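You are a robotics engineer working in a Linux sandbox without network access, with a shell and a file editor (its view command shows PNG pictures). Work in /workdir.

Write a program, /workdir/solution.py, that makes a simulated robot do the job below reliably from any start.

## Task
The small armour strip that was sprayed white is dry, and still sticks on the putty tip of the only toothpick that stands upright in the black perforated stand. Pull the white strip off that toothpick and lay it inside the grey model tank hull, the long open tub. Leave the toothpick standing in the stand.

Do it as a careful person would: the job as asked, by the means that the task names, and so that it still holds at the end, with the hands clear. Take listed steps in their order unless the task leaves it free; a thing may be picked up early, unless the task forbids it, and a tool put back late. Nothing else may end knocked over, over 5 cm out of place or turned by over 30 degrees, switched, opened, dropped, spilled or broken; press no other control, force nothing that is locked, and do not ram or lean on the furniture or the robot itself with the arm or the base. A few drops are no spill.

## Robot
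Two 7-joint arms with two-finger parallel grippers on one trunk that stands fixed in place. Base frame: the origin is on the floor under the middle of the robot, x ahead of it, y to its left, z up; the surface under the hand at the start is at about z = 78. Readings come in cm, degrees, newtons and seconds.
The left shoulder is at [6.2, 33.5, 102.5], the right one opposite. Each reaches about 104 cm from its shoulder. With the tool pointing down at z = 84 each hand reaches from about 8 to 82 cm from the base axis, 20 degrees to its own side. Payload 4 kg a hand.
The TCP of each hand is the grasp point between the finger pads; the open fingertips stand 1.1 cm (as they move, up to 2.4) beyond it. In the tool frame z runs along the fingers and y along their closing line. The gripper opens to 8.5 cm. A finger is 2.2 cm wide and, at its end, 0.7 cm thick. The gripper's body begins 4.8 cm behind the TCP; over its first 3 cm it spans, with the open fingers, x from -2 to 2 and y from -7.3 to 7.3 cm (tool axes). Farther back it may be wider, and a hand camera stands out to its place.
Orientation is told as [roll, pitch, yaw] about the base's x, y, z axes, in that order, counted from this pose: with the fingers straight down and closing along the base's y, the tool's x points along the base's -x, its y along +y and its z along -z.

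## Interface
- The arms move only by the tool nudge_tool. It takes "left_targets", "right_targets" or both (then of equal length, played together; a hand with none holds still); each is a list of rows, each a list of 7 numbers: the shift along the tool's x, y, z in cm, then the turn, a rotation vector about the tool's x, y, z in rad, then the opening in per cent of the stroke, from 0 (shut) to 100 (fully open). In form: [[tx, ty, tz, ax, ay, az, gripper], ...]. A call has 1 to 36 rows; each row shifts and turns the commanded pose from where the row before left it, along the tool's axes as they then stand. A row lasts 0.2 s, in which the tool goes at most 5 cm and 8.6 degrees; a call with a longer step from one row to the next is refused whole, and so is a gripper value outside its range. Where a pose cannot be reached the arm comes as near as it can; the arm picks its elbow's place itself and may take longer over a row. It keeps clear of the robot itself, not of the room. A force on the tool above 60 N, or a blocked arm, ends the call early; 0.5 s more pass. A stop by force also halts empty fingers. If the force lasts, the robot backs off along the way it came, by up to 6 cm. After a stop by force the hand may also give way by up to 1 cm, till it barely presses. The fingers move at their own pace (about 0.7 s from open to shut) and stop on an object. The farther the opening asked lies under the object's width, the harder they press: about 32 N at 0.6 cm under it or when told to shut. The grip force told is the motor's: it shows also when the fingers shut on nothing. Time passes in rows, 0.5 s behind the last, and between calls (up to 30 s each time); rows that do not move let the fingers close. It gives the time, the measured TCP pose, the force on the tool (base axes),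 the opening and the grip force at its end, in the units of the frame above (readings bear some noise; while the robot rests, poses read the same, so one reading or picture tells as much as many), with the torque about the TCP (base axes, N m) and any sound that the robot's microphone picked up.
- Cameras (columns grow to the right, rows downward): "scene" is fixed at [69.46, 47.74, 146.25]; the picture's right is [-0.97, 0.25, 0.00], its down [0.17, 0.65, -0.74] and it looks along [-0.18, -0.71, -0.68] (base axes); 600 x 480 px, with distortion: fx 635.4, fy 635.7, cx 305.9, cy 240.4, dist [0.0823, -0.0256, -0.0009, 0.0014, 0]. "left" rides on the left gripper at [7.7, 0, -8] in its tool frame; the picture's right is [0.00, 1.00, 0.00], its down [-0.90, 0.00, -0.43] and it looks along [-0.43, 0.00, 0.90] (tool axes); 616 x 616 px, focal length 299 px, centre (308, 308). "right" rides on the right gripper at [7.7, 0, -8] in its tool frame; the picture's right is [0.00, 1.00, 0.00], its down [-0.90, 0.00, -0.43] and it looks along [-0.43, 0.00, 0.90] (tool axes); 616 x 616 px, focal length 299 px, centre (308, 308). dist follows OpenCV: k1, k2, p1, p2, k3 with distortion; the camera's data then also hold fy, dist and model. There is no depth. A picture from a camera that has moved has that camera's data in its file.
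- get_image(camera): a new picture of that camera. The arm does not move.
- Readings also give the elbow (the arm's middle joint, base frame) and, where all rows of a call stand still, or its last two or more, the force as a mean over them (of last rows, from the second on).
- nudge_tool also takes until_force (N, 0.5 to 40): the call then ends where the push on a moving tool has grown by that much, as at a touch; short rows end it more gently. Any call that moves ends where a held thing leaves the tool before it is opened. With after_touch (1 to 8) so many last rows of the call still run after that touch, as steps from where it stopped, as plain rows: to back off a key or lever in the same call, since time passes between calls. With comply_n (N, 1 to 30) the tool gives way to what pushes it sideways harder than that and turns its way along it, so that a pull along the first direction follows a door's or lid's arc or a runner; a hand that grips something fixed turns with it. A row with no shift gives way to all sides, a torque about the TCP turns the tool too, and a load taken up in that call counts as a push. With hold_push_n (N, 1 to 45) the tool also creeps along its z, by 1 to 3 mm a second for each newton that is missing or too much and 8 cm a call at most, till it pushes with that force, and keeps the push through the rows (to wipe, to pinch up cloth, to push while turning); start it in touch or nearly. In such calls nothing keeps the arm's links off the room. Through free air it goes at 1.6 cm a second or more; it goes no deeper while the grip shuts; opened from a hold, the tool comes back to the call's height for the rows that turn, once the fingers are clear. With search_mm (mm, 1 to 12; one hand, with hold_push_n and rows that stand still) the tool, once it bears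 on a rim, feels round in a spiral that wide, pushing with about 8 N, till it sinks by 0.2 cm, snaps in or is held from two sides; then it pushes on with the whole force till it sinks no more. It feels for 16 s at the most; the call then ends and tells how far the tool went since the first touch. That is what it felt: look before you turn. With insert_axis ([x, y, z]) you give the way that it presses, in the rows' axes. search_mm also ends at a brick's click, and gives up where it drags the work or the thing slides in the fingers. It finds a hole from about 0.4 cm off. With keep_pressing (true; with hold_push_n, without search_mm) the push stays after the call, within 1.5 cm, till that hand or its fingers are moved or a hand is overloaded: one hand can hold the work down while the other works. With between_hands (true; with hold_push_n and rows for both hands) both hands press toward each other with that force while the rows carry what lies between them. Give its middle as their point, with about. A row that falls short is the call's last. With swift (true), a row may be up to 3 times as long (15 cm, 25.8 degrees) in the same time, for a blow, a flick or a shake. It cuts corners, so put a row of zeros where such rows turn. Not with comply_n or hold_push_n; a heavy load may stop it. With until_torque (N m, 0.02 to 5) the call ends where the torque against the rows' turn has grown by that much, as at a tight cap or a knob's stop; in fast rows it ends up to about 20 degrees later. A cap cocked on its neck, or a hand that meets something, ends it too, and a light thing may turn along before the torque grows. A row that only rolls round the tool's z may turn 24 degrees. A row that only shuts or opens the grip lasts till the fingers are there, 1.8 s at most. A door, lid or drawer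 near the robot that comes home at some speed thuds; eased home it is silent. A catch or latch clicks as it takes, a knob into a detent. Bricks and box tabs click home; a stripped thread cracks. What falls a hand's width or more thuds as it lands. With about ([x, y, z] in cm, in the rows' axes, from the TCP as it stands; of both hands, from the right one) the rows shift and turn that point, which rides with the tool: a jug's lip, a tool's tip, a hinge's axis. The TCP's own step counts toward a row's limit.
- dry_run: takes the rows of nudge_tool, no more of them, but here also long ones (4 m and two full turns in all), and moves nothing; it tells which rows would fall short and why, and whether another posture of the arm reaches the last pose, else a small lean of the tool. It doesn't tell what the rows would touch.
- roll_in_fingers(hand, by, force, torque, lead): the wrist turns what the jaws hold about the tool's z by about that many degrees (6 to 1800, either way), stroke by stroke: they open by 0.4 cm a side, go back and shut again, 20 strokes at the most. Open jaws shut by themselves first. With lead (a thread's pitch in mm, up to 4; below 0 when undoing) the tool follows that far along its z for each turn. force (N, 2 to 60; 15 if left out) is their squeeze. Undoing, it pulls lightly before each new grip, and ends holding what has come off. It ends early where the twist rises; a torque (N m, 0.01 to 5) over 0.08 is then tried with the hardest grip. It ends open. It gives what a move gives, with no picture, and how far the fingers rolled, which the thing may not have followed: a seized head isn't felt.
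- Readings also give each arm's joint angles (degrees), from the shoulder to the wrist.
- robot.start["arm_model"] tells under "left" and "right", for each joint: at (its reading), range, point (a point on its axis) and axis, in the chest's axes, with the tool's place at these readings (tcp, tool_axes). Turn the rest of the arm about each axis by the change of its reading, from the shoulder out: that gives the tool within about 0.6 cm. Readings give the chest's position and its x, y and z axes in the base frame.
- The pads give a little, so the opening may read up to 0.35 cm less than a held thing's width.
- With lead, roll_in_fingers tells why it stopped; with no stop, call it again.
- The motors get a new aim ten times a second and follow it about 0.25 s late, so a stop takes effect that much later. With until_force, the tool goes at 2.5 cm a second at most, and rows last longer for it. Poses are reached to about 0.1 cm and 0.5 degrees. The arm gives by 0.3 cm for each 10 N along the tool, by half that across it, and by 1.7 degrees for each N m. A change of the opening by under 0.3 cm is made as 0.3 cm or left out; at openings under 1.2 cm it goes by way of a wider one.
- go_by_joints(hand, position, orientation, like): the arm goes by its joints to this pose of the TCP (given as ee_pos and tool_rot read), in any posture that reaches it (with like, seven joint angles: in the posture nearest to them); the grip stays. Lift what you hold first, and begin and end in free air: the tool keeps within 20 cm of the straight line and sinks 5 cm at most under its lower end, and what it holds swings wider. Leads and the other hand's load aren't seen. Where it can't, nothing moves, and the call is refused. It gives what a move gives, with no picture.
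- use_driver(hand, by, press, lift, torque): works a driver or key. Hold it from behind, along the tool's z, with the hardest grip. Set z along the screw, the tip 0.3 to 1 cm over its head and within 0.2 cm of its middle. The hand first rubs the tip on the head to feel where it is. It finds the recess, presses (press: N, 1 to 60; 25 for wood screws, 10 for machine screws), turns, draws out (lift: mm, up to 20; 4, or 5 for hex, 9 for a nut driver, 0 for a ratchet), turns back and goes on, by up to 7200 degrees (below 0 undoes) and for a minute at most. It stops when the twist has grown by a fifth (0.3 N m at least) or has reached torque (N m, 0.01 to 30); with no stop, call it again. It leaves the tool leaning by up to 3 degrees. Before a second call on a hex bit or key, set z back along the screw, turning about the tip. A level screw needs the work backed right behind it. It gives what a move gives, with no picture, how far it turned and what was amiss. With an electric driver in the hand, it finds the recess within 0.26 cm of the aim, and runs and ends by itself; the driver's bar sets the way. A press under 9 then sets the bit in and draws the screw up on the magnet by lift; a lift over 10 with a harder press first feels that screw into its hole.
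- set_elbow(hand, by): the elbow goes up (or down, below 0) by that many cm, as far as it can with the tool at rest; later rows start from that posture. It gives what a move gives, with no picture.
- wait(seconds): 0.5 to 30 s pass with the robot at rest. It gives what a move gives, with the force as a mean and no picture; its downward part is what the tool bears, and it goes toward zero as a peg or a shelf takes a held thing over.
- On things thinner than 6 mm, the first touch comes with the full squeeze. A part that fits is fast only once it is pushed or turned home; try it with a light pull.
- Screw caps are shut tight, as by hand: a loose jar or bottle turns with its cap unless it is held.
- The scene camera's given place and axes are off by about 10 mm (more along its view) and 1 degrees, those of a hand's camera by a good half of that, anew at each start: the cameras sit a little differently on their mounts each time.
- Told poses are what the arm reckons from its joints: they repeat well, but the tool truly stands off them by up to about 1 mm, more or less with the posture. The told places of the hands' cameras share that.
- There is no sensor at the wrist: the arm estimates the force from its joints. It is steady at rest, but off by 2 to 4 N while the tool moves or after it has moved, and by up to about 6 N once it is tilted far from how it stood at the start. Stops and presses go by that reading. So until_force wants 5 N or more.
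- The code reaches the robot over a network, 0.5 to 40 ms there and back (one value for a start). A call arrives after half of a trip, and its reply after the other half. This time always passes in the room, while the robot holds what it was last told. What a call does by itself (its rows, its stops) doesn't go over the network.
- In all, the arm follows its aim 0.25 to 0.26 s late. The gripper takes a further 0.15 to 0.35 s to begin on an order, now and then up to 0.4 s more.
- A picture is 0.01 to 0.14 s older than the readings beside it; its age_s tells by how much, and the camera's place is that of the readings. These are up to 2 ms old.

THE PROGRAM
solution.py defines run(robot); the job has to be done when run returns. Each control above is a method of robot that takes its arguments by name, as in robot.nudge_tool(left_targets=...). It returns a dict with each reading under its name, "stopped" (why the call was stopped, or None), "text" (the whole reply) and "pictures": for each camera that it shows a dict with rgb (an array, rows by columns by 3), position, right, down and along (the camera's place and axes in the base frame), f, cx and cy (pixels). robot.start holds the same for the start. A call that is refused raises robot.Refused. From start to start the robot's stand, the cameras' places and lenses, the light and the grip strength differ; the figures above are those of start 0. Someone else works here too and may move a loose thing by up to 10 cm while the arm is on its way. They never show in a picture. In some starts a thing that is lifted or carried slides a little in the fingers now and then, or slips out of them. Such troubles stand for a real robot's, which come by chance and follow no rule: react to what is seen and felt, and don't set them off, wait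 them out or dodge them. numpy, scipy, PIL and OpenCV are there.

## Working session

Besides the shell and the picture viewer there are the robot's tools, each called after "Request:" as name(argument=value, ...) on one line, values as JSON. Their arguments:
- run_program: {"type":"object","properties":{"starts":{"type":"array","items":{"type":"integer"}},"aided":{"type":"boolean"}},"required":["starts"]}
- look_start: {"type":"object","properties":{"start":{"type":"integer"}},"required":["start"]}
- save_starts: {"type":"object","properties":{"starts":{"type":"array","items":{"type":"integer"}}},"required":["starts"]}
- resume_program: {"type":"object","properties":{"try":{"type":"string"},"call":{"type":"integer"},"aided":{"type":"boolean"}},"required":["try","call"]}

Start 0 reads:
t: 0.0
left_ee_pos: [45.36, 7.21, 102.79]
left_tool_rot: [0.1, 0.0, -0.1]
left_contact_force: [0.0, 0.0, 0.0]
left_torque: [0.0, 0.0, 0.0]
left_finger_gap: 8.51
left_grasp_force: 0.0
left_joint angles: [21.5, 24.4, -17.8, 80.0, 7.5, 76.8, 140.5]
left_elbow: [22.19, 27.22, 140.9]
right_ee_pos: [48.38, -24.57, 105.8]
right_tool_rot: [0.0, 0.1, 0.1]
right_contact_force: [0.0, 0.0, 0.0]
right_torque: [0.0, 0.0, 0.0]
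right_finger_gap: 8.51
right_grasp_force: 0.1
right_joint angles: [-28.7, 30.1, -66.1, 82.3, 27.4, 85.2, 143.5]
right_elbow: [23.6, -43.71, 139.21]
chest position: [0.0, -0.0, 102.48]
chest axes: [[1.0, -0.0002, 0.0], [0.0002, 1.0, 0.0], [0.0, 0.0, 1.0]]
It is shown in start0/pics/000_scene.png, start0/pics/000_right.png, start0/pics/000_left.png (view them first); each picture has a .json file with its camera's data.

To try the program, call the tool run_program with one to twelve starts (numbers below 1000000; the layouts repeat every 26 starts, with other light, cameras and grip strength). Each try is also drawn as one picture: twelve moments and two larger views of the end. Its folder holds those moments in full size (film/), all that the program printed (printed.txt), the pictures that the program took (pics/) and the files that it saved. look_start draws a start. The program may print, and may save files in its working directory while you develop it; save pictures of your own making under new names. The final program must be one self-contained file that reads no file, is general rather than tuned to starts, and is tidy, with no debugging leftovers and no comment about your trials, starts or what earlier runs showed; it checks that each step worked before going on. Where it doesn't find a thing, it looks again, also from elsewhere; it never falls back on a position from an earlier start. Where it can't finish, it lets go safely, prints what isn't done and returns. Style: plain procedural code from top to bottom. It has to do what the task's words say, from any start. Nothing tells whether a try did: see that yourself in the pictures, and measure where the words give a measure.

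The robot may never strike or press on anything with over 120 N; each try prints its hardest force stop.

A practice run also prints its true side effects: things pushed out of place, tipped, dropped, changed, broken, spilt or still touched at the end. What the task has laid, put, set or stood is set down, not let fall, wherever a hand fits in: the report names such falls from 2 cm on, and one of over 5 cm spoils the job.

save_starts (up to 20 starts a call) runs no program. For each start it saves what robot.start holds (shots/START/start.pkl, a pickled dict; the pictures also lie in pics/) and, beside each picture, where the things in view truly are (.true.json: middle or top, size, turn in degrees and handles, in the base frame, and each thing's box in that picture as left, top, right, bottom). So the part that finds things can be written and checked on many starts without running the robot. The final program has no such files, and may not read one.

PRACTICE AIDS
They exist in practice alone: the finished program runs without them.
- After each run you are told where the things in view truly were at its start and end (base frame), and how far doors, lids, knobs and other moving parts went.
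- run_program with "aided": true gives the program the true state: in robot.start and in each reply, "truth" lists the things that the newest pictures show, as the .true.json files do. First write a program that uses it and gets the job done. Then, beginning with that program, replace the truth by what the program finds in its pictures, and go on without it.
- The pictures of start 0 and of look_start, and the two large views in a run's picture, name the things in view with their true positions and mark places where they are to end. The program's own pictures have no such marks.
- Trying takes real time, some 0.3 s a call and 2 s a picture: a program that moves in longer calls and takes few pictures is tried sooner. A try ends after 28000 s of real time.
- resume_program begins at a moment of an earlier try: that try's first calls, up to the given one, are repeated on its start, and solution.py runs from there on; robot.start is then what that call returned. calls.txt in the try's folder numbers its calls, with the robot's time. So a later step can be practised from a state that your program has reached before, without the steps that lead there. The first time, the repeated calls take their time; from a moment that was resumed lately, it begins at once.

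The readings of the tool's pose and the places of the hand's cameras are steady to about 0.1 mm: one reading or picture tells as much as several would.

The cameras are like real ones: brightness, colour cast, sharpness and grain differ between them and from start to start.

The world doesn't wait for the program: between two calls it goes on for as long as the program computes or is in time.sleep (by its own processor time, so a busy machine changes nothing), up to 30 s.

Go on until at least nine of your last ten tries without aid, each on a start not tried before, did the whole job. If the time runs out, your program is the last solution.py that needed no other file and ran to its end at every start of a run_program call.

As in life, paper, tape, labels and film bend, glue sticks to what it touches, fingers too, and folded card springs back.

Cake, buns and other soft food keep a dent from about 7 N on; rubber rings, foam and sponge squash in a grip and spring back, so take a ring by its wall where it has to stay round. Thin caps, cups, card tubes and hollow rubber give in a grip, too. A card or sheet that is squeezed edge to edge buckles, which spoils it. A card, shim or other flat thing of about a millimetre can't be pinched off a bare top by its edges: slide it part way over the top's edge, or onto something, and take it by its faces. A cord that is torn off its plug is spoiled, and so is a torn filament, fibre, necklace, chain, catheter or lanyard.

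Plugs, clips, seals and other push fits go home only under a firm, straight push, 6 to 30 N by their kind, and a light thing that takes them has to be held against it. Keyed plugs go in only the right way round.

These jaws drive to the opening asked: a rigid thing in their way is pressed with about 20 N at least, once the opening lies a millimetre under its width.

```bash
cd /workdir; ls -laR . | head -50; cat start0/pics/*.json
```

```text
.:
total 16
drwxr-xr-x  4 agent agent 4096 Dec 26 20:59 .
drwxr-xr-x 22 root  root  4096 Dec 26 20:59 ..
drwxr-xr-x  2 agent agent 4096 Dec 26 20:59 pics
drwxr-xr-x  3 agent agent 4096 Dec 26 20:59 start0

./pics:
total 8
drwxr-xr-x 2 agent agent 4096 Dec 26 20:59 .
drwxr-xr-x 4 agent agent 4096 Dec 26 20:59 ..

./start0:
total 12
drwxr-xr-x 3 agent agent 4096 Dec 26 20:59 .
drwxr-xr-x 4 agent agent 4096 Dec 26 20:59 ..
drwxr-xr-x 2 agent agent 4096 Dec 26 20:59 pics

./start0/pics:
total 1388
drwxr-xr-x 2 agent agent   4096 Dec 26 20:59 .
drwxr-xr-x 3 agent agent   4096 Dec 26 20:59 ..
-rw-r--r-- 1 agent agent    191 Jan  1  1970 000_left.json
-rw-r--r-- 1 agent agent 473303 Jan  1  1970 000_left.png
-rw-r--r-- 1 agent agent    194 Jan  1  1970 000_right.json
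-rw-r--r-- 1 agent agent 499674 Jan  1  1970 000_right.png
-rw-r--r-- 1 agent agent    274 Jan  1  1970 000_scene.json
-rw-r--r-- 1 agent agent 424352 Jan  1  1970 000_scene.png
{"position": [37.72, 7.27, 110.77], "right": [0.0009, 1.0, 0.002], "down": [0.9035, -0.0017, 0.4286], "along": [0.4286, 0.0014, -0.9035], "f": 299.0, "cx": 308.0, "cy": 308.0, "age_s": 0.035}{"position": [40.83, -24.52, 113.85], "right": [-0.0022, 1.0, -0.0001], "down": [0.9034, 0.002, 0.4287], "along": [0.4287, 0.0008, -0.9034], "f": 299.0, "cx": 308.0, "cy": 308.0, "age_s": 0.034}{"position": [69.46, 47.74, 146.25], "right": [-0.9684, 0.2493, 0.0], "down": [0.1685, 0.6548, -0.7368], "along": [-0.1837, -0.7135, -0.6761], "f": 635.4, "cx": 305.9, "cy": 240.4, "fy": 635.7, "dist": [0.0823, -0.0256, -0.0009, 0.0014, 0], "model": "radial", "age_s": 0.06}
```

View /workdir/start0/pics/000_scene.png

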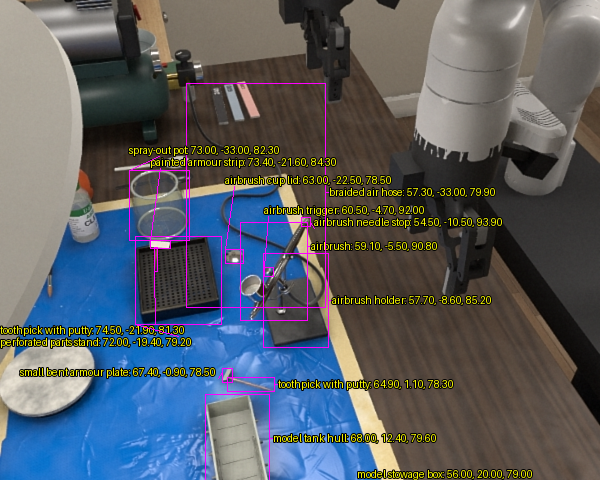

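View /workdir/start0/pics/000_right.png

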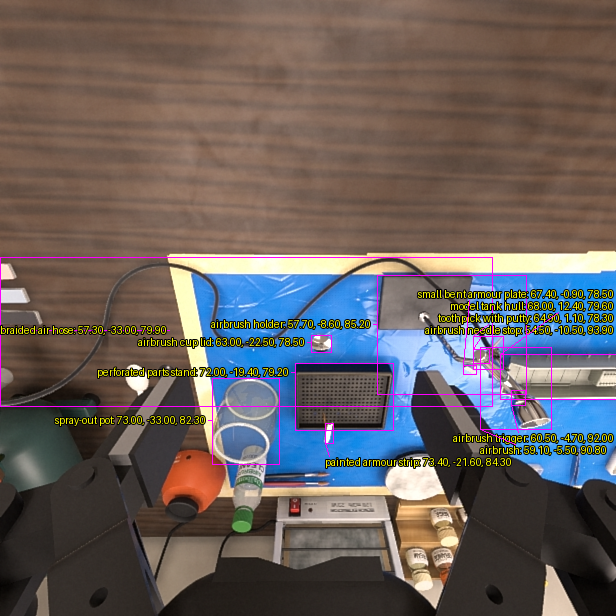

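View /workdir/start0/pics/000_left.png

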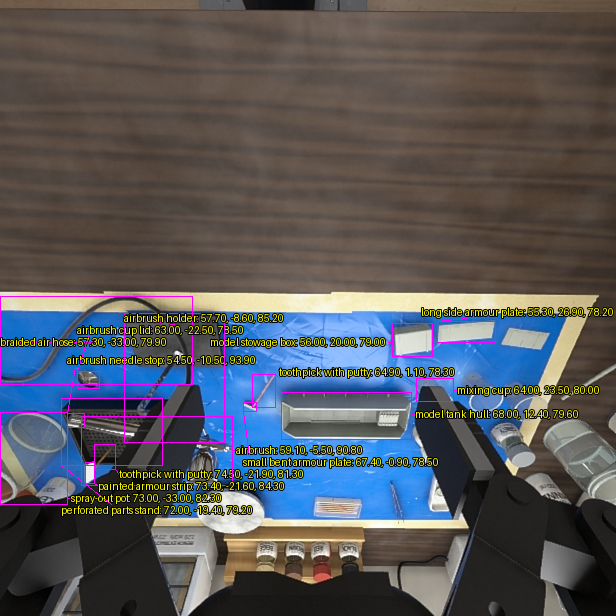

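Request:
save_starts(starts=[0,1,2,3,4,5,6,7,8,9,10,11,12,13,14,15,16,17,18,19])

```text
shots/0: start.pkl, pics/000_scene.true.json, pics/000_right.true.json, pics/000_left.true.json
shots/1: start.pkl, pics/000_scene.true.json, pics/000_right.true.json, pics/000_left.true.json
shots/2: start.pkl, pics/000_scene.true.json, pics/000_right.true.json, pics/000_left.true.json
shots/3: start.pkl, pics/000_scene.true.json, pics/000_right.true.json, pics/000_left.true.json
shots/4: start.pkl, pics/000_scene.true.json, pics/000_right.true.json, pics/000_left.true.json
shots/5: start.pkl, pics/000_scene.true.json, pics/000_right.true.json, pics/000_left.true.json
shots/6: start.pkl, pics/000_scene.true.json, pics/000_right.true.json, pics/000_left.true.json
shots/7: start.pkl, pics/000_scene.true.json, pics/000_right.true.json, pics/000_left.true.json
shots/8: start.pkl, pics/000_scene.true.json, pics/000_right.true.json, pics/000_left.true.json
shots/9: start.pkl, pics/000_scene.true.json, pics/000_right.true.json, pics/000_left.true.json
shots/10: start.pkl, pics/000_scene.true.json, pics/000_right.true.json, pics/000_left.true.json
shots/11: start.pkl, pics/000_scene.true.json, pics/000_right.true.json, pics/000_left.true.json
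shots/12: start.pkl, pics/000_scene.true.json, pics/000_right.true.json, pics/000_left.true.json
shots/13: start.pkl, pics/000_scene.true.json, pics/000_right.true.json, pics/000_left.true.json
shots/14: start.pkl, pics/000_scene.true.json, pics/000_right.true.json, pics/000_left.true.json
shots/15: start.pkl, pics/000_scene.true.json, pics/000_right.true.json, pics/000_left.true.json
shots/16: start.pkl, pics/000_scene.true.json, pics/000_right.true.json, pics/000_left.true.json
shots/17: start.pkl, pics/000_scene.true.json, pics/000_right.true.json, pics/000_left.true.json
shots/18: start.pkl, pics/000_scene.true.json, pics/000_right.true.json, pics/000_left.true.json
shots/19: start.pkl, pics/000_scene.true.json, pics/000_right.true.json, pics/000_left.true.json
```

```bash
cd /workdir; ls -R shots | head -40; cat shots/0/pics/*scene*.true.json; nproc; free -g; python3 -c "import cv2,scipy,numpy;print(cv2.__version__,scipy.__version__,numpy.__version__)"; pip list 2>/dev/null
```

```text
shots:
0
1
10
11
12
13
14
15
16
17
18
19
2
3
4
5
6
7
8
9

shots/0:
pics
start.pkl

shots/0/pics:
000_left.json
000_left.png
000_left.true.json
000_right.json
000_right.png
000_right.true.json
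000_scene.json
000_scene.png
000_scene.true.json

shots/1:
pics
start.pkl
{"time_s": 0.0, "things": [{"name": "toothpick with putty", "centre": [74.5, -21.9, 81.3], "size": [0.3, 0.3, 6.6], "yaw": -10.0, "tilt": 12, "foot_top_z": [78.1, 84.6], "box": [154, 247, 157, 271]}, {"name": "airbrush needle stop", "centre": [54.5, -10.5, 93.9], "moves": "turns", "axis": [0.64, 0.67, -0.36], "pivot": [54.5, -10.5, 93.9], "now": 0.0, "shut_open": [0.0, 270.0], "box": [301, 217, 310, 226]}, {"name": "airbrush trigger", "centre": [60.5, -4.7, 92.0], "handles": [[60.7, -4.6, 92.4]], "moves": "turns", "axis": [0.64, -0.73, -0.23], "pivot": [59.9, -4.8, 90.6], "now": -0.0, "shut_open": [0.0, 22.0], "box": [264, 267, 273, 276]}, {"name": "airbrush", "centre": [59.1, -5.5, 90.8], "size": [13.7, 2.7, 7.3], "yaw": -134.0, "tilt": 26, "foot_top_z": [84.7, 96.9], "box": [240, 222, 307, 320]}, {"name": "braided air hose", "centre": [57.3, -33.0, 79.9], "corners": [[64.5, -59.4, 88.0], [58.1, -5.2, 87.2], [56.0, -6.2, 83.2], [64.5, -59.4, 88.0]], "top_z": 88.0, "box": [186, 83, 325, 307]}, {"name": "model stowage box", "centre": [56.0, 20.0, 79.0], "size": [4.4, 3.0, 1.8], "yaw": -80.0, "tilt": 0, "foot_top_z": [78.1, 79.9], "box": [357, 482, 367, 485]}, {"name": "airbrush cup lid", "centre": [63.0, -22.5, 78.5], "size": [2.8, 2.8, 0.9], "yaw": -90.0, "tilt": 0, "foot_top_z": [78.1, 79.0], "box": [225, 249, 243, 263]}, {"name": "airbrush holder", "centre": [57.7, -8.6, 85.2], "size": [12.9, 9.4, 14.3], "yaw": -90.0, "tilt": 0, "foot_top_z": [78.1, 92.3], "box": [263, 253, 328, 347]}, {"name": "toothpick with putty", "centre": [64.9, 1.1, 78.3], "size": [0.3, 0.3, 6.6], "yaw": 59.0, "tilt": 86, "foot_top_z": [77.9, 78.6], "box": [227, 377, 274, 391]}, {"name": "long side armour plate", "centre":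 [55.3, 26.9, 78.2], "size": [6.7, 0.2, 2.4], "yaw": -84.0, "tilt": 90, "foot_top_z": [78.1, 78.3]}, {"name": "painted armour strip", "centre": [73.4, -21.6, 84.3], "size": [2.8, 0.8, 0.8], "yaw": -10.0, "tilt": 12, "foot_top_z": [83.6, 85.0], "box": [150, 240, 170, 248]}, {"name": "model tank hull", "centre": [68.0, 12.4, 79.6], "size": [17.6, 5.4, 3.0], "yaw": -90.0, "tilt": 0, "foot_top_z": [78.1, 81.1], "box": [205, 394, 269, 485]}, {"name": "mixing cup", "centre": [64.0, 23.5, 80.0], "size": [4.0, 3.9, 3.8], "yaw": -90.0, "tilt": 0, "foot_top_z": [78.1, 81.9]}, {"name": "small bent armour plate", "centre": [67.4, -0.9, 78.5], "size": [2.0, 0.8, 0.6], "yaw": 59.0, "tilt": 86, "foot_top_z": [78.1, 78.9], "box": [222, 368, 232, 382]}, {"name": "spray-out pot", "centre": [73.0, -33.0, 82.3], "size": [8.4, 8.4, 8.4], "yaw": -90.0, "tilt": 0, "foot_top_z": [78.1, 86.5], "box": [129, 170, 189, 240]}, {"name": "perforated parts stand", "centre": [72.0, -19.4, 79.2], "size": [13.7, 10.9, 2.2], "yaw": -90.0, "tilt": 0, "foot_top_z": [78.1, 80.3], "box": [135, 236, 221, 324]}]}2
               total        used        free      shared  buff/cache   available
Mem:               3           0           3           0           0           3
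Swap:              0           0           0
4.12.0 1.16.1 2.3.5
```

Request:
save_starts(starts=[20,21,22,23,24,25,26,27,28,29,30,31,32,33,34,35,36,37,38,39])

```text
shots/20: start.pkl, pics/000_scene.true.json, pics/000_right.true.json, pics/000_left.true.json
shots/21: start.pkl, pics/000_scene.true.json, pics/000_right.true.json, pics/000_left.true.json
shots/22: start.pkl, pics/000_scene.true.json, pics/000_right.true.json, pics/000_left.true.json
shots/23: start.pkl, pics/000_scene.true.json, pics/000_right.true.json, pics/000_left.true.json
shots/24: start.pkl, pics/000_scene.true.json, pics/000_right.true.json, pics/000_left.true.json
shots/25: start.pkl, pics/000_scene.true.json, pics/000_right.true.json, pics/000_left.true.json
shots/26: start.pkl, pics/000_scene.true.json, pics/000_right.true.json, pics/000_left.true.json
shots/27: start.pkl, pics/000_scene.true.json, pics/000_right.true.json, pics/000_left.true.json
shots/28: start.pkl, pics/000_scene.true.json, pics/000_right.true.json, pics/000_left.true.json
shots/29: start.pkl, pics/000_scene.true.json, pics/000_right.true.json, pics/000_left.true.json
shots/30: start.pkl, pics/000_scene.true.json, pics/000_right.true.json, pics/000_left.true.json
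shots/31: start.pkl, pics/000_scene.true.json, pics/000_right.true.json, pics/000_left.true.json
shots/32: start.pkl, pics/000_scene.true.json, pics/000_right.true.json, pics/000_left.true.json
shots/33: start.pkl, pics/000_scene.true.json, pics/000_right.true.json, pics/000_left.true.json
shots/34: start.pkl, pics/000_scene.true.json, pics/000_right.true.json, pics/000_left.true.json
shots/35: start.pkl, pics/000_scene.true.json, pics/000_right.true.json, pics/000_left.true.json
shots/36: start.pkl, pics/000_scene.true.json, pics/000_right.true.json, pics/000_left.true.json
shots/37: start.pkl, pics/000_scene.true.json, pics/000_right.true.json, pics/000_left.true.json
shots/38: start.pkl, pics/000_scene.true.json, pics/000_right.true.json, pics/000_left.true.json
shots/39: start.pkl, pics/000_scene.true.json, pics/000_right.true.json, pics/000_left.true.json
```

```bash
cd /workdir; cat > summ.py <<'E'
import json,glob,pickle,os,numpy as np
for s in sorted(int(x) for x in os.listdir('shots')):
    th={}
    for f in glob.glob(f'shots/{s}/pics/*.true.json'):
        for t in json.load(open(f))['things']:
            k=t['name']
            if k.startswith('toothpick') and t['tilt']>45: k='lying'
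            th[k]=t
    st=pickle.load(open(f'shots/{s}/start.pkl','rb'))
    def d(k):
        t=th.get(k)
        return '-' if t is None else f"{t['centre']} y{t.get('yaw')} t{t.get('tilt')}"
    print(s,'strip',d('painted armour strip'),th.get('painted armour strip',{}).get('size'),'pick',d('toothpick with putty'),'stand',d('perforated parts stand'),'hull',d('model tank hull'))
    print('     L',st['left_ee_pos'],'R',st['right_ee_pos'],'airb',d('airbrush'),'pot',d('spray-out pot'))
print(st.keys())
print(st['arm_model']); print(st['text'])
E
python3 summ.py
```

```text
0 strip [73.4, -21.6, 84.3] y-10.0 t12 [2.8, 0.8, 0.8] pick [74.5, -21.9, 81.3] y-10.0 t12 stand [72.0, -19.4, 79.2] y-90.0 t0 hull [68.0, 12.4, 79.6] y-90.0 t0
     L [45.36, 7.21, 102.79] R [48.38, -24.57, 105.8] airb [59.1, -5.5, 90.8] y-134.0 t26 pot [73.0, -33.0, 82.3] y-90.0 t0
1 strip - None pick [74.5, -16.9, 81.3] y-10.0 t12 stand - hull [68.0, 17.4, 79.6] y-90.0 t0
     L [51.3, 17.97, 103.09] R [41.03, -20.68, 110.96] airb [59.1, -0.5, 90.8] y-134.0 t26 pot -
2 strip [68.4, -16.6, 84.3] y-10.0 t12 [2.8, 0.8, 0.8] pick [69.5, -16.9, 81.3] y-10.0 t12 stand - hull [63.0, 17.4, 79.6] y-90.0 t0
     L [44.42, 11.85, 104.11] R [45.62, -29.53, 103.31] airb [54.1, -0.5, 90.8] y-134.0 t26 pot [68.0, -28.0, 82.3] y-90.0 t0
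3 strip [73.5, -21.6, 84.3] y-10.0 t12 [2.8, 0.8, 0.8] pick [74.5, -21.9, 81.3] y-10.0 t12 stand - hull [68.0, 12.4, 79.6] y-90.0 t0
     L [45.41, 7.14, 111.43] R [39.96, -22.74, 112.54] airb [59.1, -5.5, 90.8] y-134.0 t26 pot -
4 strip - None pick [74.5, -16.9, 81.3] y-10.0 t12 stand - hull [68.0, 17.4, 79.6] y-90.0 t0
     L [44.01, 13.31, 106.69] R [40.41, -21.99, 113.05] airb [59.1, -0.5, 90.8] y-134.0 t26 pot -
5 strip [68.4, -16.6, 84.3] y-10.0 t12 [2.8, 0.8, 0.8] pick [69.5, -16.9, 81.3] y-10.0 t12 stand - hull [63.0, 17.4, 79.6] y-90.0 t0
     L [42.23, 18.19, 112.53] R [39.85, -22.97, 112.46] airb [54.1, -0.5, 90.8] y-134.0 t26 pot -
6 strip - None pick [74.5, -21.9, 81.3] y-10.0 t12 stand - hull [68.0, 12.4, 79.6] y-90.0 t0
     L [51.13, 18.34, 104.64] R [43.47, -32.62, 109.97] airb [59.1, -5.5, 90.8] y-134.0 t26 pot -
7 strip [73.4, -16.6, 84.3] y-10.0 t12 [2.8, 0.8, 0.8] pick [74.5, -16.9, 81.3] y-10.0 t12 stand - hull [68.0, 17.4, 79.6] y-90.0 t0
     L [44.6, 10.95, 104.87] R [41.59, -19.63, 108.52] airb [59.1, -0.5, 90.8] y-134.0 t26 pot -
8 strip [68.4, -16.6, 84.3] y-10.0 t12 [2.8, 0.8, 0.8] pick [69.5, -16.9, 81.3] y-10.0 t12 stand - hull [63.0, 17.4, 79.6] y-90.0 t0
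     L [52.56, 13.85, 103.23] R [48.06, -25.51, 106.27] airb [54.1, -0.5, 90.8] y-134.0 t26 pot -
9 strip - None pick [74.5, -21.9, 81.3] y-10.0 t12 stand - hull [68.0, 12.4, 79.6] y-90.0 t0
     L [43.79, 14.18, 106.19] R [44.16, -31.68, 109.16] airb [59.1, -5.5, 90.8] y-134.0 t26 pot -
10 strip [73.4, -16.6, 84.3] y-10.0 t12 [2.8, 0.8, 0.8] pick [74.5, -16.9, 81.3] y-10.0 t12 stand - hull [68.0, 17.4, 79.6] y-90.0 t0
     L [43.78, 13.97, 109.6] R [46.08, -28.89, 106.41] airb [59.1, -0.5, 90.8] y-134.0 t26 pot [73.0, -28.0, 82.3] y-90.0 t0
11 strip - None pick [69.5, -16.9, 81.3] y-10.0 t12 stand - hull [63.0, 17.4, 79.6] y-90.0 t0
     L [51.88, 16.17, 102.67] R [39.6, -23.33, 111.01] airb [54.1, -0.5, 90.8] y-134.0 t26 pot -
12 strip [73.4, -21.6, 84.3] y-10.0 t12 [2.8, 0.8, 0.8] pick [74.5, -21.9, 81.3] y-10.0 t12 stand [72.0, -19.4, 79.2] y-90.0 t0 hull [68.0, 12.4, 79.6] y-90.0 t0
     L [43.24, 15.58, 111.79] R [45.93, -29.18, 107.91] airb [59.1, -5.5, 90.8] y-134.0 t26 pot [73.0, -33.0, 82.3] y-90.0 t0
13 strip - None pick [74.5, -16.9, 81.3] y-10.0 t12 stand - hull [68.0, 17.4, 79.6] y-90.0 t0
     L [50.63, 19.84, 103.87] R [38.65, -24.84, 111.91] airb [59.1, -0.5, 90.8] y-134.0 t26 pot -
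14 strip [68.4, -16.6, 84.3] y-10.0 t12 [2.8, 0.8, 0.8] pick [69.5, -16.9, 81.3] y-10.0 t12 stand - hull [63.0, 17.4, 79.6] y-90.0 t0
     L [43.27, 15.54, 105.86] R [46.13, -28.74, 107.72] airb [54.1, -0.5, 90.8] y-134.0 t26 pot [68.0, -28.0, 82.3] y-90.0 t0
15 strip [73.4, -21.6, 84.3] y-10.0 t12 [2.8, 0.8, 0.8] pick [74.5, -21.9, 81.3] y-10.0 t12 stand - hull [68.0, 12.4, 79.6] y-90.0 t0
     L [44.5, 11.53, 103.78] R [46.34, -28.49, 104.57] airb [59.1, -5.5, 90.8] y-134.0 t26 pot [73.0, -33.0, 82.3] y-90.0 t0
16 strip [73.4, -16.6, 84.3] y-10.0 t12 [2.8, 0.8, 0.8] pick [74.5, -16.9, 81.3] y-10.0 t12 stand - hull [68.0, 17.4, 79.6] y-90.0 t0
     L [51.34, 17.76, 103.97] R [47.58, -26.29, 102.74] airb [59.1, -0.5, 90.8] y-134.0 t26 pot [73.0, -28.0, 82.3] y-90.0 t0
17 strip - None pick [69.5, -16.9, 81.3] y-10.0 t12 stand - hull [63.0, 17.4, 79.6] y-90.0 t0
     L [51.92, 16.02, 103.72] R [45.83, -29.31, 110.22] airb [54.1, -0.5, 90.8] y-134.0 t26 pot -
18 strip [73.4, -16.6, 84.3] y-10.0 t12 [2.8, 0.8, 0.8] pick [74.5, -16.9, 81.3] y-10.0 t12 stand [72.0, -14.4, 79.2] y-90.0 t0 hull -
     L [43.77, 14.12, 112.65] R [47.77, -25.91, 104.49] airb [59.1, -0.5, 90.8] y-134.0 t26 pot [73.0, -28.0, 82.3] y-90.0 t0
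19 strip - None pick [69.5, -16.9, 81.3] y-10.0 t12 stand - hull [63.0, 17.4, 79.6] y-90.0 t0
     L [49.89, 21.5, 105.23] R [47.66, -26.14, 108.5] airb [54.1, -0.5, 90.8] y-134.0 t26 pot -
20 strip - None pick [74.5, -16.9, 81.3] y-10.0 t12 stand - hull [68.0, 17.4, 79.6] y-90.0 t0
     L [52.25, 14.8, 102.8] R [46.02, -28.89, 104.16] airb [59.1, -0.5, 90.8] y-134.0 t26 pot -
21 strip - None pick [69.5, -16.9, 81.3] y-10.0 t12 stand - hull [63.0, 17.4, 79.6] y-90.0 t0
     L [44.61, 11.18, 103.33] R [40.44, -21.86, 110.22] airb [54.1, -0.5, 90.8] y-134.0 t26 pot -
22 strip [73.4, -16.6, 84.3] y-10.0 t12 [2.8, 0.8, 0.8] pick [74.5, -16.9, 81.3] y-10.0 t12 stand [72.0, -14.4, 79.2] y-90.0 t0 hull [68.0, 17.4, 79.6] y-90.0 t0
     L [44.6, 11.29, 112.94] R [42.38, -17.9, 110.71] airb [59.1, -0.5, 90.8] y-134.0 t26 pot [73.0, -28.0, 82.3] y-90.0 t0
23 strip [68.4, -16.6, 84.3] y-10.0 t12 [2.8, 0.8, 0.8] pick [69.5, -16.9, 81.3] y-10.0 t12 stand [67.0, -14.4, 79.2] y-90.0 t0 hull [63.0, 17.4, 79.6] y-90.0 t0
     L [44.14, 12.77, 110.99] R [49.65, -22.16, 105.38] airb [54.1, -0.5, 90.8] y-134.0 t26 pot [68.0, -28.0, 82.3] y-90.0 t0
24 strip [73.4, -16.6, 84.3] y-10.0 t12 [2.8, 0.8, 0.8] pick [74.5, -16.9, 81.3] y-10.0 t12 stand - hull [68.0, 17.4, 79.6] y-90.0 t0
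     L [50.41, 20.41, 104.75] R [47.88, -25.71, 104.3] airb [59.1, -0.5, 90.8] y-134.0 t26 pot [73.0, -28.0, 82.3] y-90.0 t0
25 strip [68.4, -16.6, 84.3] y-10.0 t12 [2.8, 0.8, 0.8] pick [69.5, -16.9, 81.3] y-10.0 t12 stand - hull [63.0, 17.4, 79.6] y-90.0 t0
     L [44.86, 10.26, 112.47] R [38.88, -24.58, 111.85] airb [54.1, -0.5, 90.8] y-134.0 t26 pot [68.0, -28.0, 82.3] y-90.0 t0
26 strip - None pick [74.5, -21.9, 81.3] y-10.0 t12 stand - hull [68.0, 12.4, 79.6] y-90.0 t0
     L [52.41, 14.36, 102.2] R [47.33, -26.62, 106.32] airb [59.1, -5.5, 90.8] y-134.0 t26 pot -
27 strip - None pick [74.5, -16.9, 81.3] y-10.0 t12 stand - hull [68.0, 17.4, 79.6] y-90.0 t0
     L [44.69, 10.83, 105.15] R [41.88, -19.06, 111.25] airb [59.1, -0.5, 90.8] y-134.0 t26 pot -
28 strip - None pick [69.5, -16.9, 81.3] y-10.0 t12 stand - hull [63.0, 17.4, 79.6] y-90.0 t0
     L [42.54, 17.66, 108.43] R [39.21, -24.1, 111.77] airb [54.1, -0.5, 90.8] y-134.0 t26 pot -
29 strip - None pick [74.5, -21.9, 81.3] y-10.0 t12 stand - hull [68.0, 12.4, 79.6] y-90.0 t0
     L [43.96, 13.52, 104.81] R [44.17, -31.7, 107.28] airb [59.1, -5.5, 90.8] y-134.0 t26 pot -
30 strip [73.4, -16.6, 84.3] y-10.0 t12 [2.8, 0.8, 0.8] pick [74.5, -16.9, 81.3] y-10.0 t12 stand [72.0, -14.4, 79.2] y-90.0 t0 hull -
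     L [44.4, 12.09, 110.97] R [49.87, -21.61, 104.99] airb [59.1, -0.5, 90.8] y-134.0 t26 pot [73.0, -28.0, 82.3] y-90.0 t0
31 strip - None pick [69.5, -16.9, 81.3] y-10.0 t12 stand - hull [63.0, 17.4, 79.6] y-90.0 t0
     L [49.97, 21.36, 102.83] R [48.15, -25.2, 106.72] airb [54.1, -0.5, 90.8] y-134.0 t26 pot -
32 strip [73.4, -21.6, 84.3] y-10.0 t12 [2.8, 0.8, 0.8] pick [74.5, -21.9, 81.3] y-10.0 t12 stand - hull [68.0, 12.4, 79.6] y-90.0 t0
     L [44.43, 11.76, 106.61] R [49.24, -35.43, 106.48] airb [59.1, -5.5, 90.8] y-134.0 t26 pot [73.0, -33.0, 82.3] y-90.0 t0
33 strip [73.4, -16.6, 84.3] y-10.0 t12 [2.8, 0.8, 0.8] pick [74.5, -16.9, 81.3] y-10.0 t12 stand - hull [68.0, 17.4, 79.6] y-90.0 t0
     L [42.96, 16.42, 111.83] R [39.7, -23.3, 110.07] airb [59.1, -0.5, 90.8] y-134.0 t26 pot -
34 strip [68.4, -16.6, 84.3] y-10.0 t12 [2.8, 0.8, 0.8] pick [69.5, -16.9, 81.3] y-10.0 t12 stand - hull [63.0, 17.4, 79.6] y-90.0 t0
     L [42.63, 17.19, 112.1] R [40.1, -22.58, 112.58] airb [54.1, -0.5, 90.8] y-134.0 t26 pot -
35 strip [73.4, -21.6, 84.3] y-10.0 t12 [2.8, 0.8, 0.8] pick [74.5, -21.9, 81.3] y-10.0 t12 stand - hull [68.0, 12.4, 79.6] y-90.0 t0
     L [44.69, 10.88, 107.15] R [45.58, -29.67, 108.05] airb [59.1, -5.5, 90.8] y-134.0 t26 pot [73.0, -33.0, 82.3] y-90.0 t0
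36 strip - None pick [74.5, -16.9, 81.3] y-10.0 t12 stand - hull [68.0, 17.4, 79.6] y-90.0 t0
     L [42.86, 16.63, 109.45] R [41.17, -20.54, 113.04] airb [59.1, -0.5, 90.8] y-134.0 t26 pot -
37 strip [68.4, -16.6, 84.3] y-10.0 t12 [2.8, 0.8, 0.8] pick [69.5, -16.9, 81.3] y-10.0 t12 stand [67.0, -14.4, 79.2] y-90.0 t0 hull [63.0, 17.4, 79.6] y-90.0 t0
     L [44.42, 11.91, 110.19] R [47.34, -26.7, 107.62] airb [54.1, -0.5, 90.8] y-134.0 t26 pot [68.0, -28.0, 82.3] y-90.0 t0
38 strip - None pick [74.5, -21.9, 81.3] y-10.0 t12 stand - hull [68.0, 12.4, 79.6] y-90.0 t0
     L [53.7, 8.28, 102.17] R [41.42, -19.99, 107.9] airb [59.1, -5.5, 90.8] y-134.0 t26 pot -
39 strip [73.4, -16.6, 84.3] y-10.0 t12 [2.8, 0.8, 0.8] pick [74.5, -16.9, 81.3] y-10.0 t12 stand [72.0, -14.4, 79.2] y-90.0 t0 hull -
     L [44.74, 10.66, 111.79] R [48.88, -23.87, 102.3] airb [59.1, -0.5, 90.8] y-134.0 t26 pot [73.0, -28.0, 82.3] y-90.0 t0
dict_keys(['stopped', 'text', 't', 'left_ee_pos', 'left_tool_rot', 'left_contact_force', 'left_torque', 'left_finger_gap', 'left_grasp_force', 'left_joint angles', 'left_elbow', 'right_ee_pos', 'right_tool_rot', 'right_contact_force', 'right_torque', 'right_finger_gap', 'right_grasp_force', 'right_joint angles', 'right_elbow', 'chest position', 'chest axes', 'pictures', 'arm_model'])
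{'left': {'at': [13.16, 20.41, -25.9, 70.3, 8.78, 91.18, 142.57], 'range': [[-175.0, 175.0], [-126.0, 126.0], [-175.0, 175.0], [2.0, 145.0], [-175.0, 175.0], [-117.0, 117.0], [-175.0, 175.0]], 'point': [[6.0, 33.0, -12.84], [6.12, 33.52, 0.0], [13.41, 32.47, 19.72], [20.17, 30.31, 39.53], [36.33, 17.14, 40.06], [44.73, 10.68, 40.27], [44.72, 10.67, 23.53]], 'axis': [[0.0, 0.0, -1.0], [0.2276, 0.9738, 0.0], [0.3396, -0.0794, 0.9372], [0.6034, 0.7828, -0.1524], [0.7938, -0.6079, 0.0205], [0.608, 0.7939, 0.0003], [0.0002, 0.0002, -1.0]], 'slides': [False, False, False, False, False, False, False], 'tcp': [44.73, 10.68, 9.32], 'tool_axes': [[-1.0, 0.0002, -0.0002], [0.0002, 1.0, 0.0002], [0.0002, 0.0002, -1.0]]}, 'right': {'at': [-26.21, 30.89, -61.87, 86.42, 27.62, 78.99, 142.51], 'range': [[-175.0, 175.0], [-126.0, 126.0], [-175.0, 175.0], [2.0, 145.0], [-175.0, 175.0], [-117.0, 117.0], [-175.0, 175.0]], 'point': [[6.0, -33.0, -12.84], [5.76, -33.48, 0.0], [15.17, -38.83, 18.05], [24.56, -43.11, 36.4], [40.52, -30.18, 32.76], [48.77, -23.84, 30.77], [48.82, -23.84, 14.03]], 'axis': [[0.0, 0.0, 1.0], [0.4417, 0.8972, 0.0], [-0.4606, 0.2268, -0.8581], [-0.4707, 0.7572, 0.4528], [-0.7798, -0.5972, 0.188], [-0.6084, 0.7936, -0.003], [-0.0042, 0.0005, 1.0]], 'slides': [False, False, False, False, False, False, False], 'tcp': [48.88, -23.85, -0.18], 'tool_axes': [[-1.0, 0.0002, -0.0042], [0.0002, 1.0, -0.0005], [0.0042, -0.0005, -1.0]]}}
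t: 0.0
left_ee_pos: [44.74, 10.66, 111.79]
left_tool_rot: [0.0, 0.0, 0.0]
left_contact_force: [0.0, 0.0, 0.0]
left_torque: [0.0, 0.0, 0.0]
left_finger_gap: 8.53
left_grasp_force: 0.0
left_joint angles: [13.2, 20.4, -25.9, 70.3, 8.8, 91.2, 142.6]
left_elbow: [20.19, 30.3, 141.99]
right_ee_pos: [48.88, -23.87, 102.3]
right_tool_rot: [0.0, -0.2, 0.0]
right_contact_force: [0.0, 0.0, 0.0]
right_torque: [0.0, 0.0, 0.0]
right_finger_gap: 8.53
right_grasp_force: 0.1
right_joint angles: [-26.2, 30.9, -61.9, 86.4, 27.6, 79.0, 142.5]
right_elbow: [24.59, -43.08, 138.89]
chest position: [0.01, -0.01, 102.48]
chest axes: [[1.0, -0.0002, 0.0], [0.0002, 1.0, 0.0], [0.0, 0.0, 1.0]]
```

```bash
cd /workdir; cat > mont.py <<'E'
import sys,cv2,numpy as np
def mont(files,out,cols,scale=1.0,crop=None):
    ims=[]
    for f in files:
        im=cv2.imread(f)
        if crop: im=im[crop[1]:crop[3],crop[0]:crop[2]]
        im=cv2.resize(im,None,fx=scale,fy=scale,interpolation=cv2.INTER_CUBIC if scale>1 else cv2.INTER_AREA)
        cv2.putText(im,f[-28:],(3,12),0,0.4,(0,255,255),1)
        ims.append(im)
    h=max(i.shape[0] for i in ims); w=max(i.shape[1] for i in ims)
    rows=(len(ims)+cols-1)//cols
    M=np.zeros((rows*h,cols*w,3),np.uint8)
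    for k,i in enumerate(ims): M[k//cols*h:k//cols*h+i.shape[0],k%cols*w:k%cols*w+i.shape[1]]=i
    cv2.imwrite(out,M)
E
python3 -c "
from mont import *
mont([f'shots/{s}/pics/000_scene.png' for s in range(12)],'m1.png',4,0.8)
mont([f'shots/{s}/pics/000_right.png' for s in range(12)],'m2.png',4,0.8)
mont([f'shots/0/pics/000_right.png'],'m3.png',1,6,(270,340,420,470))
mont([f'shots/0/pics/000_scene.png'],'m4.png',1,6,(110,210,260,340))
"
```

```text
(no output)
```

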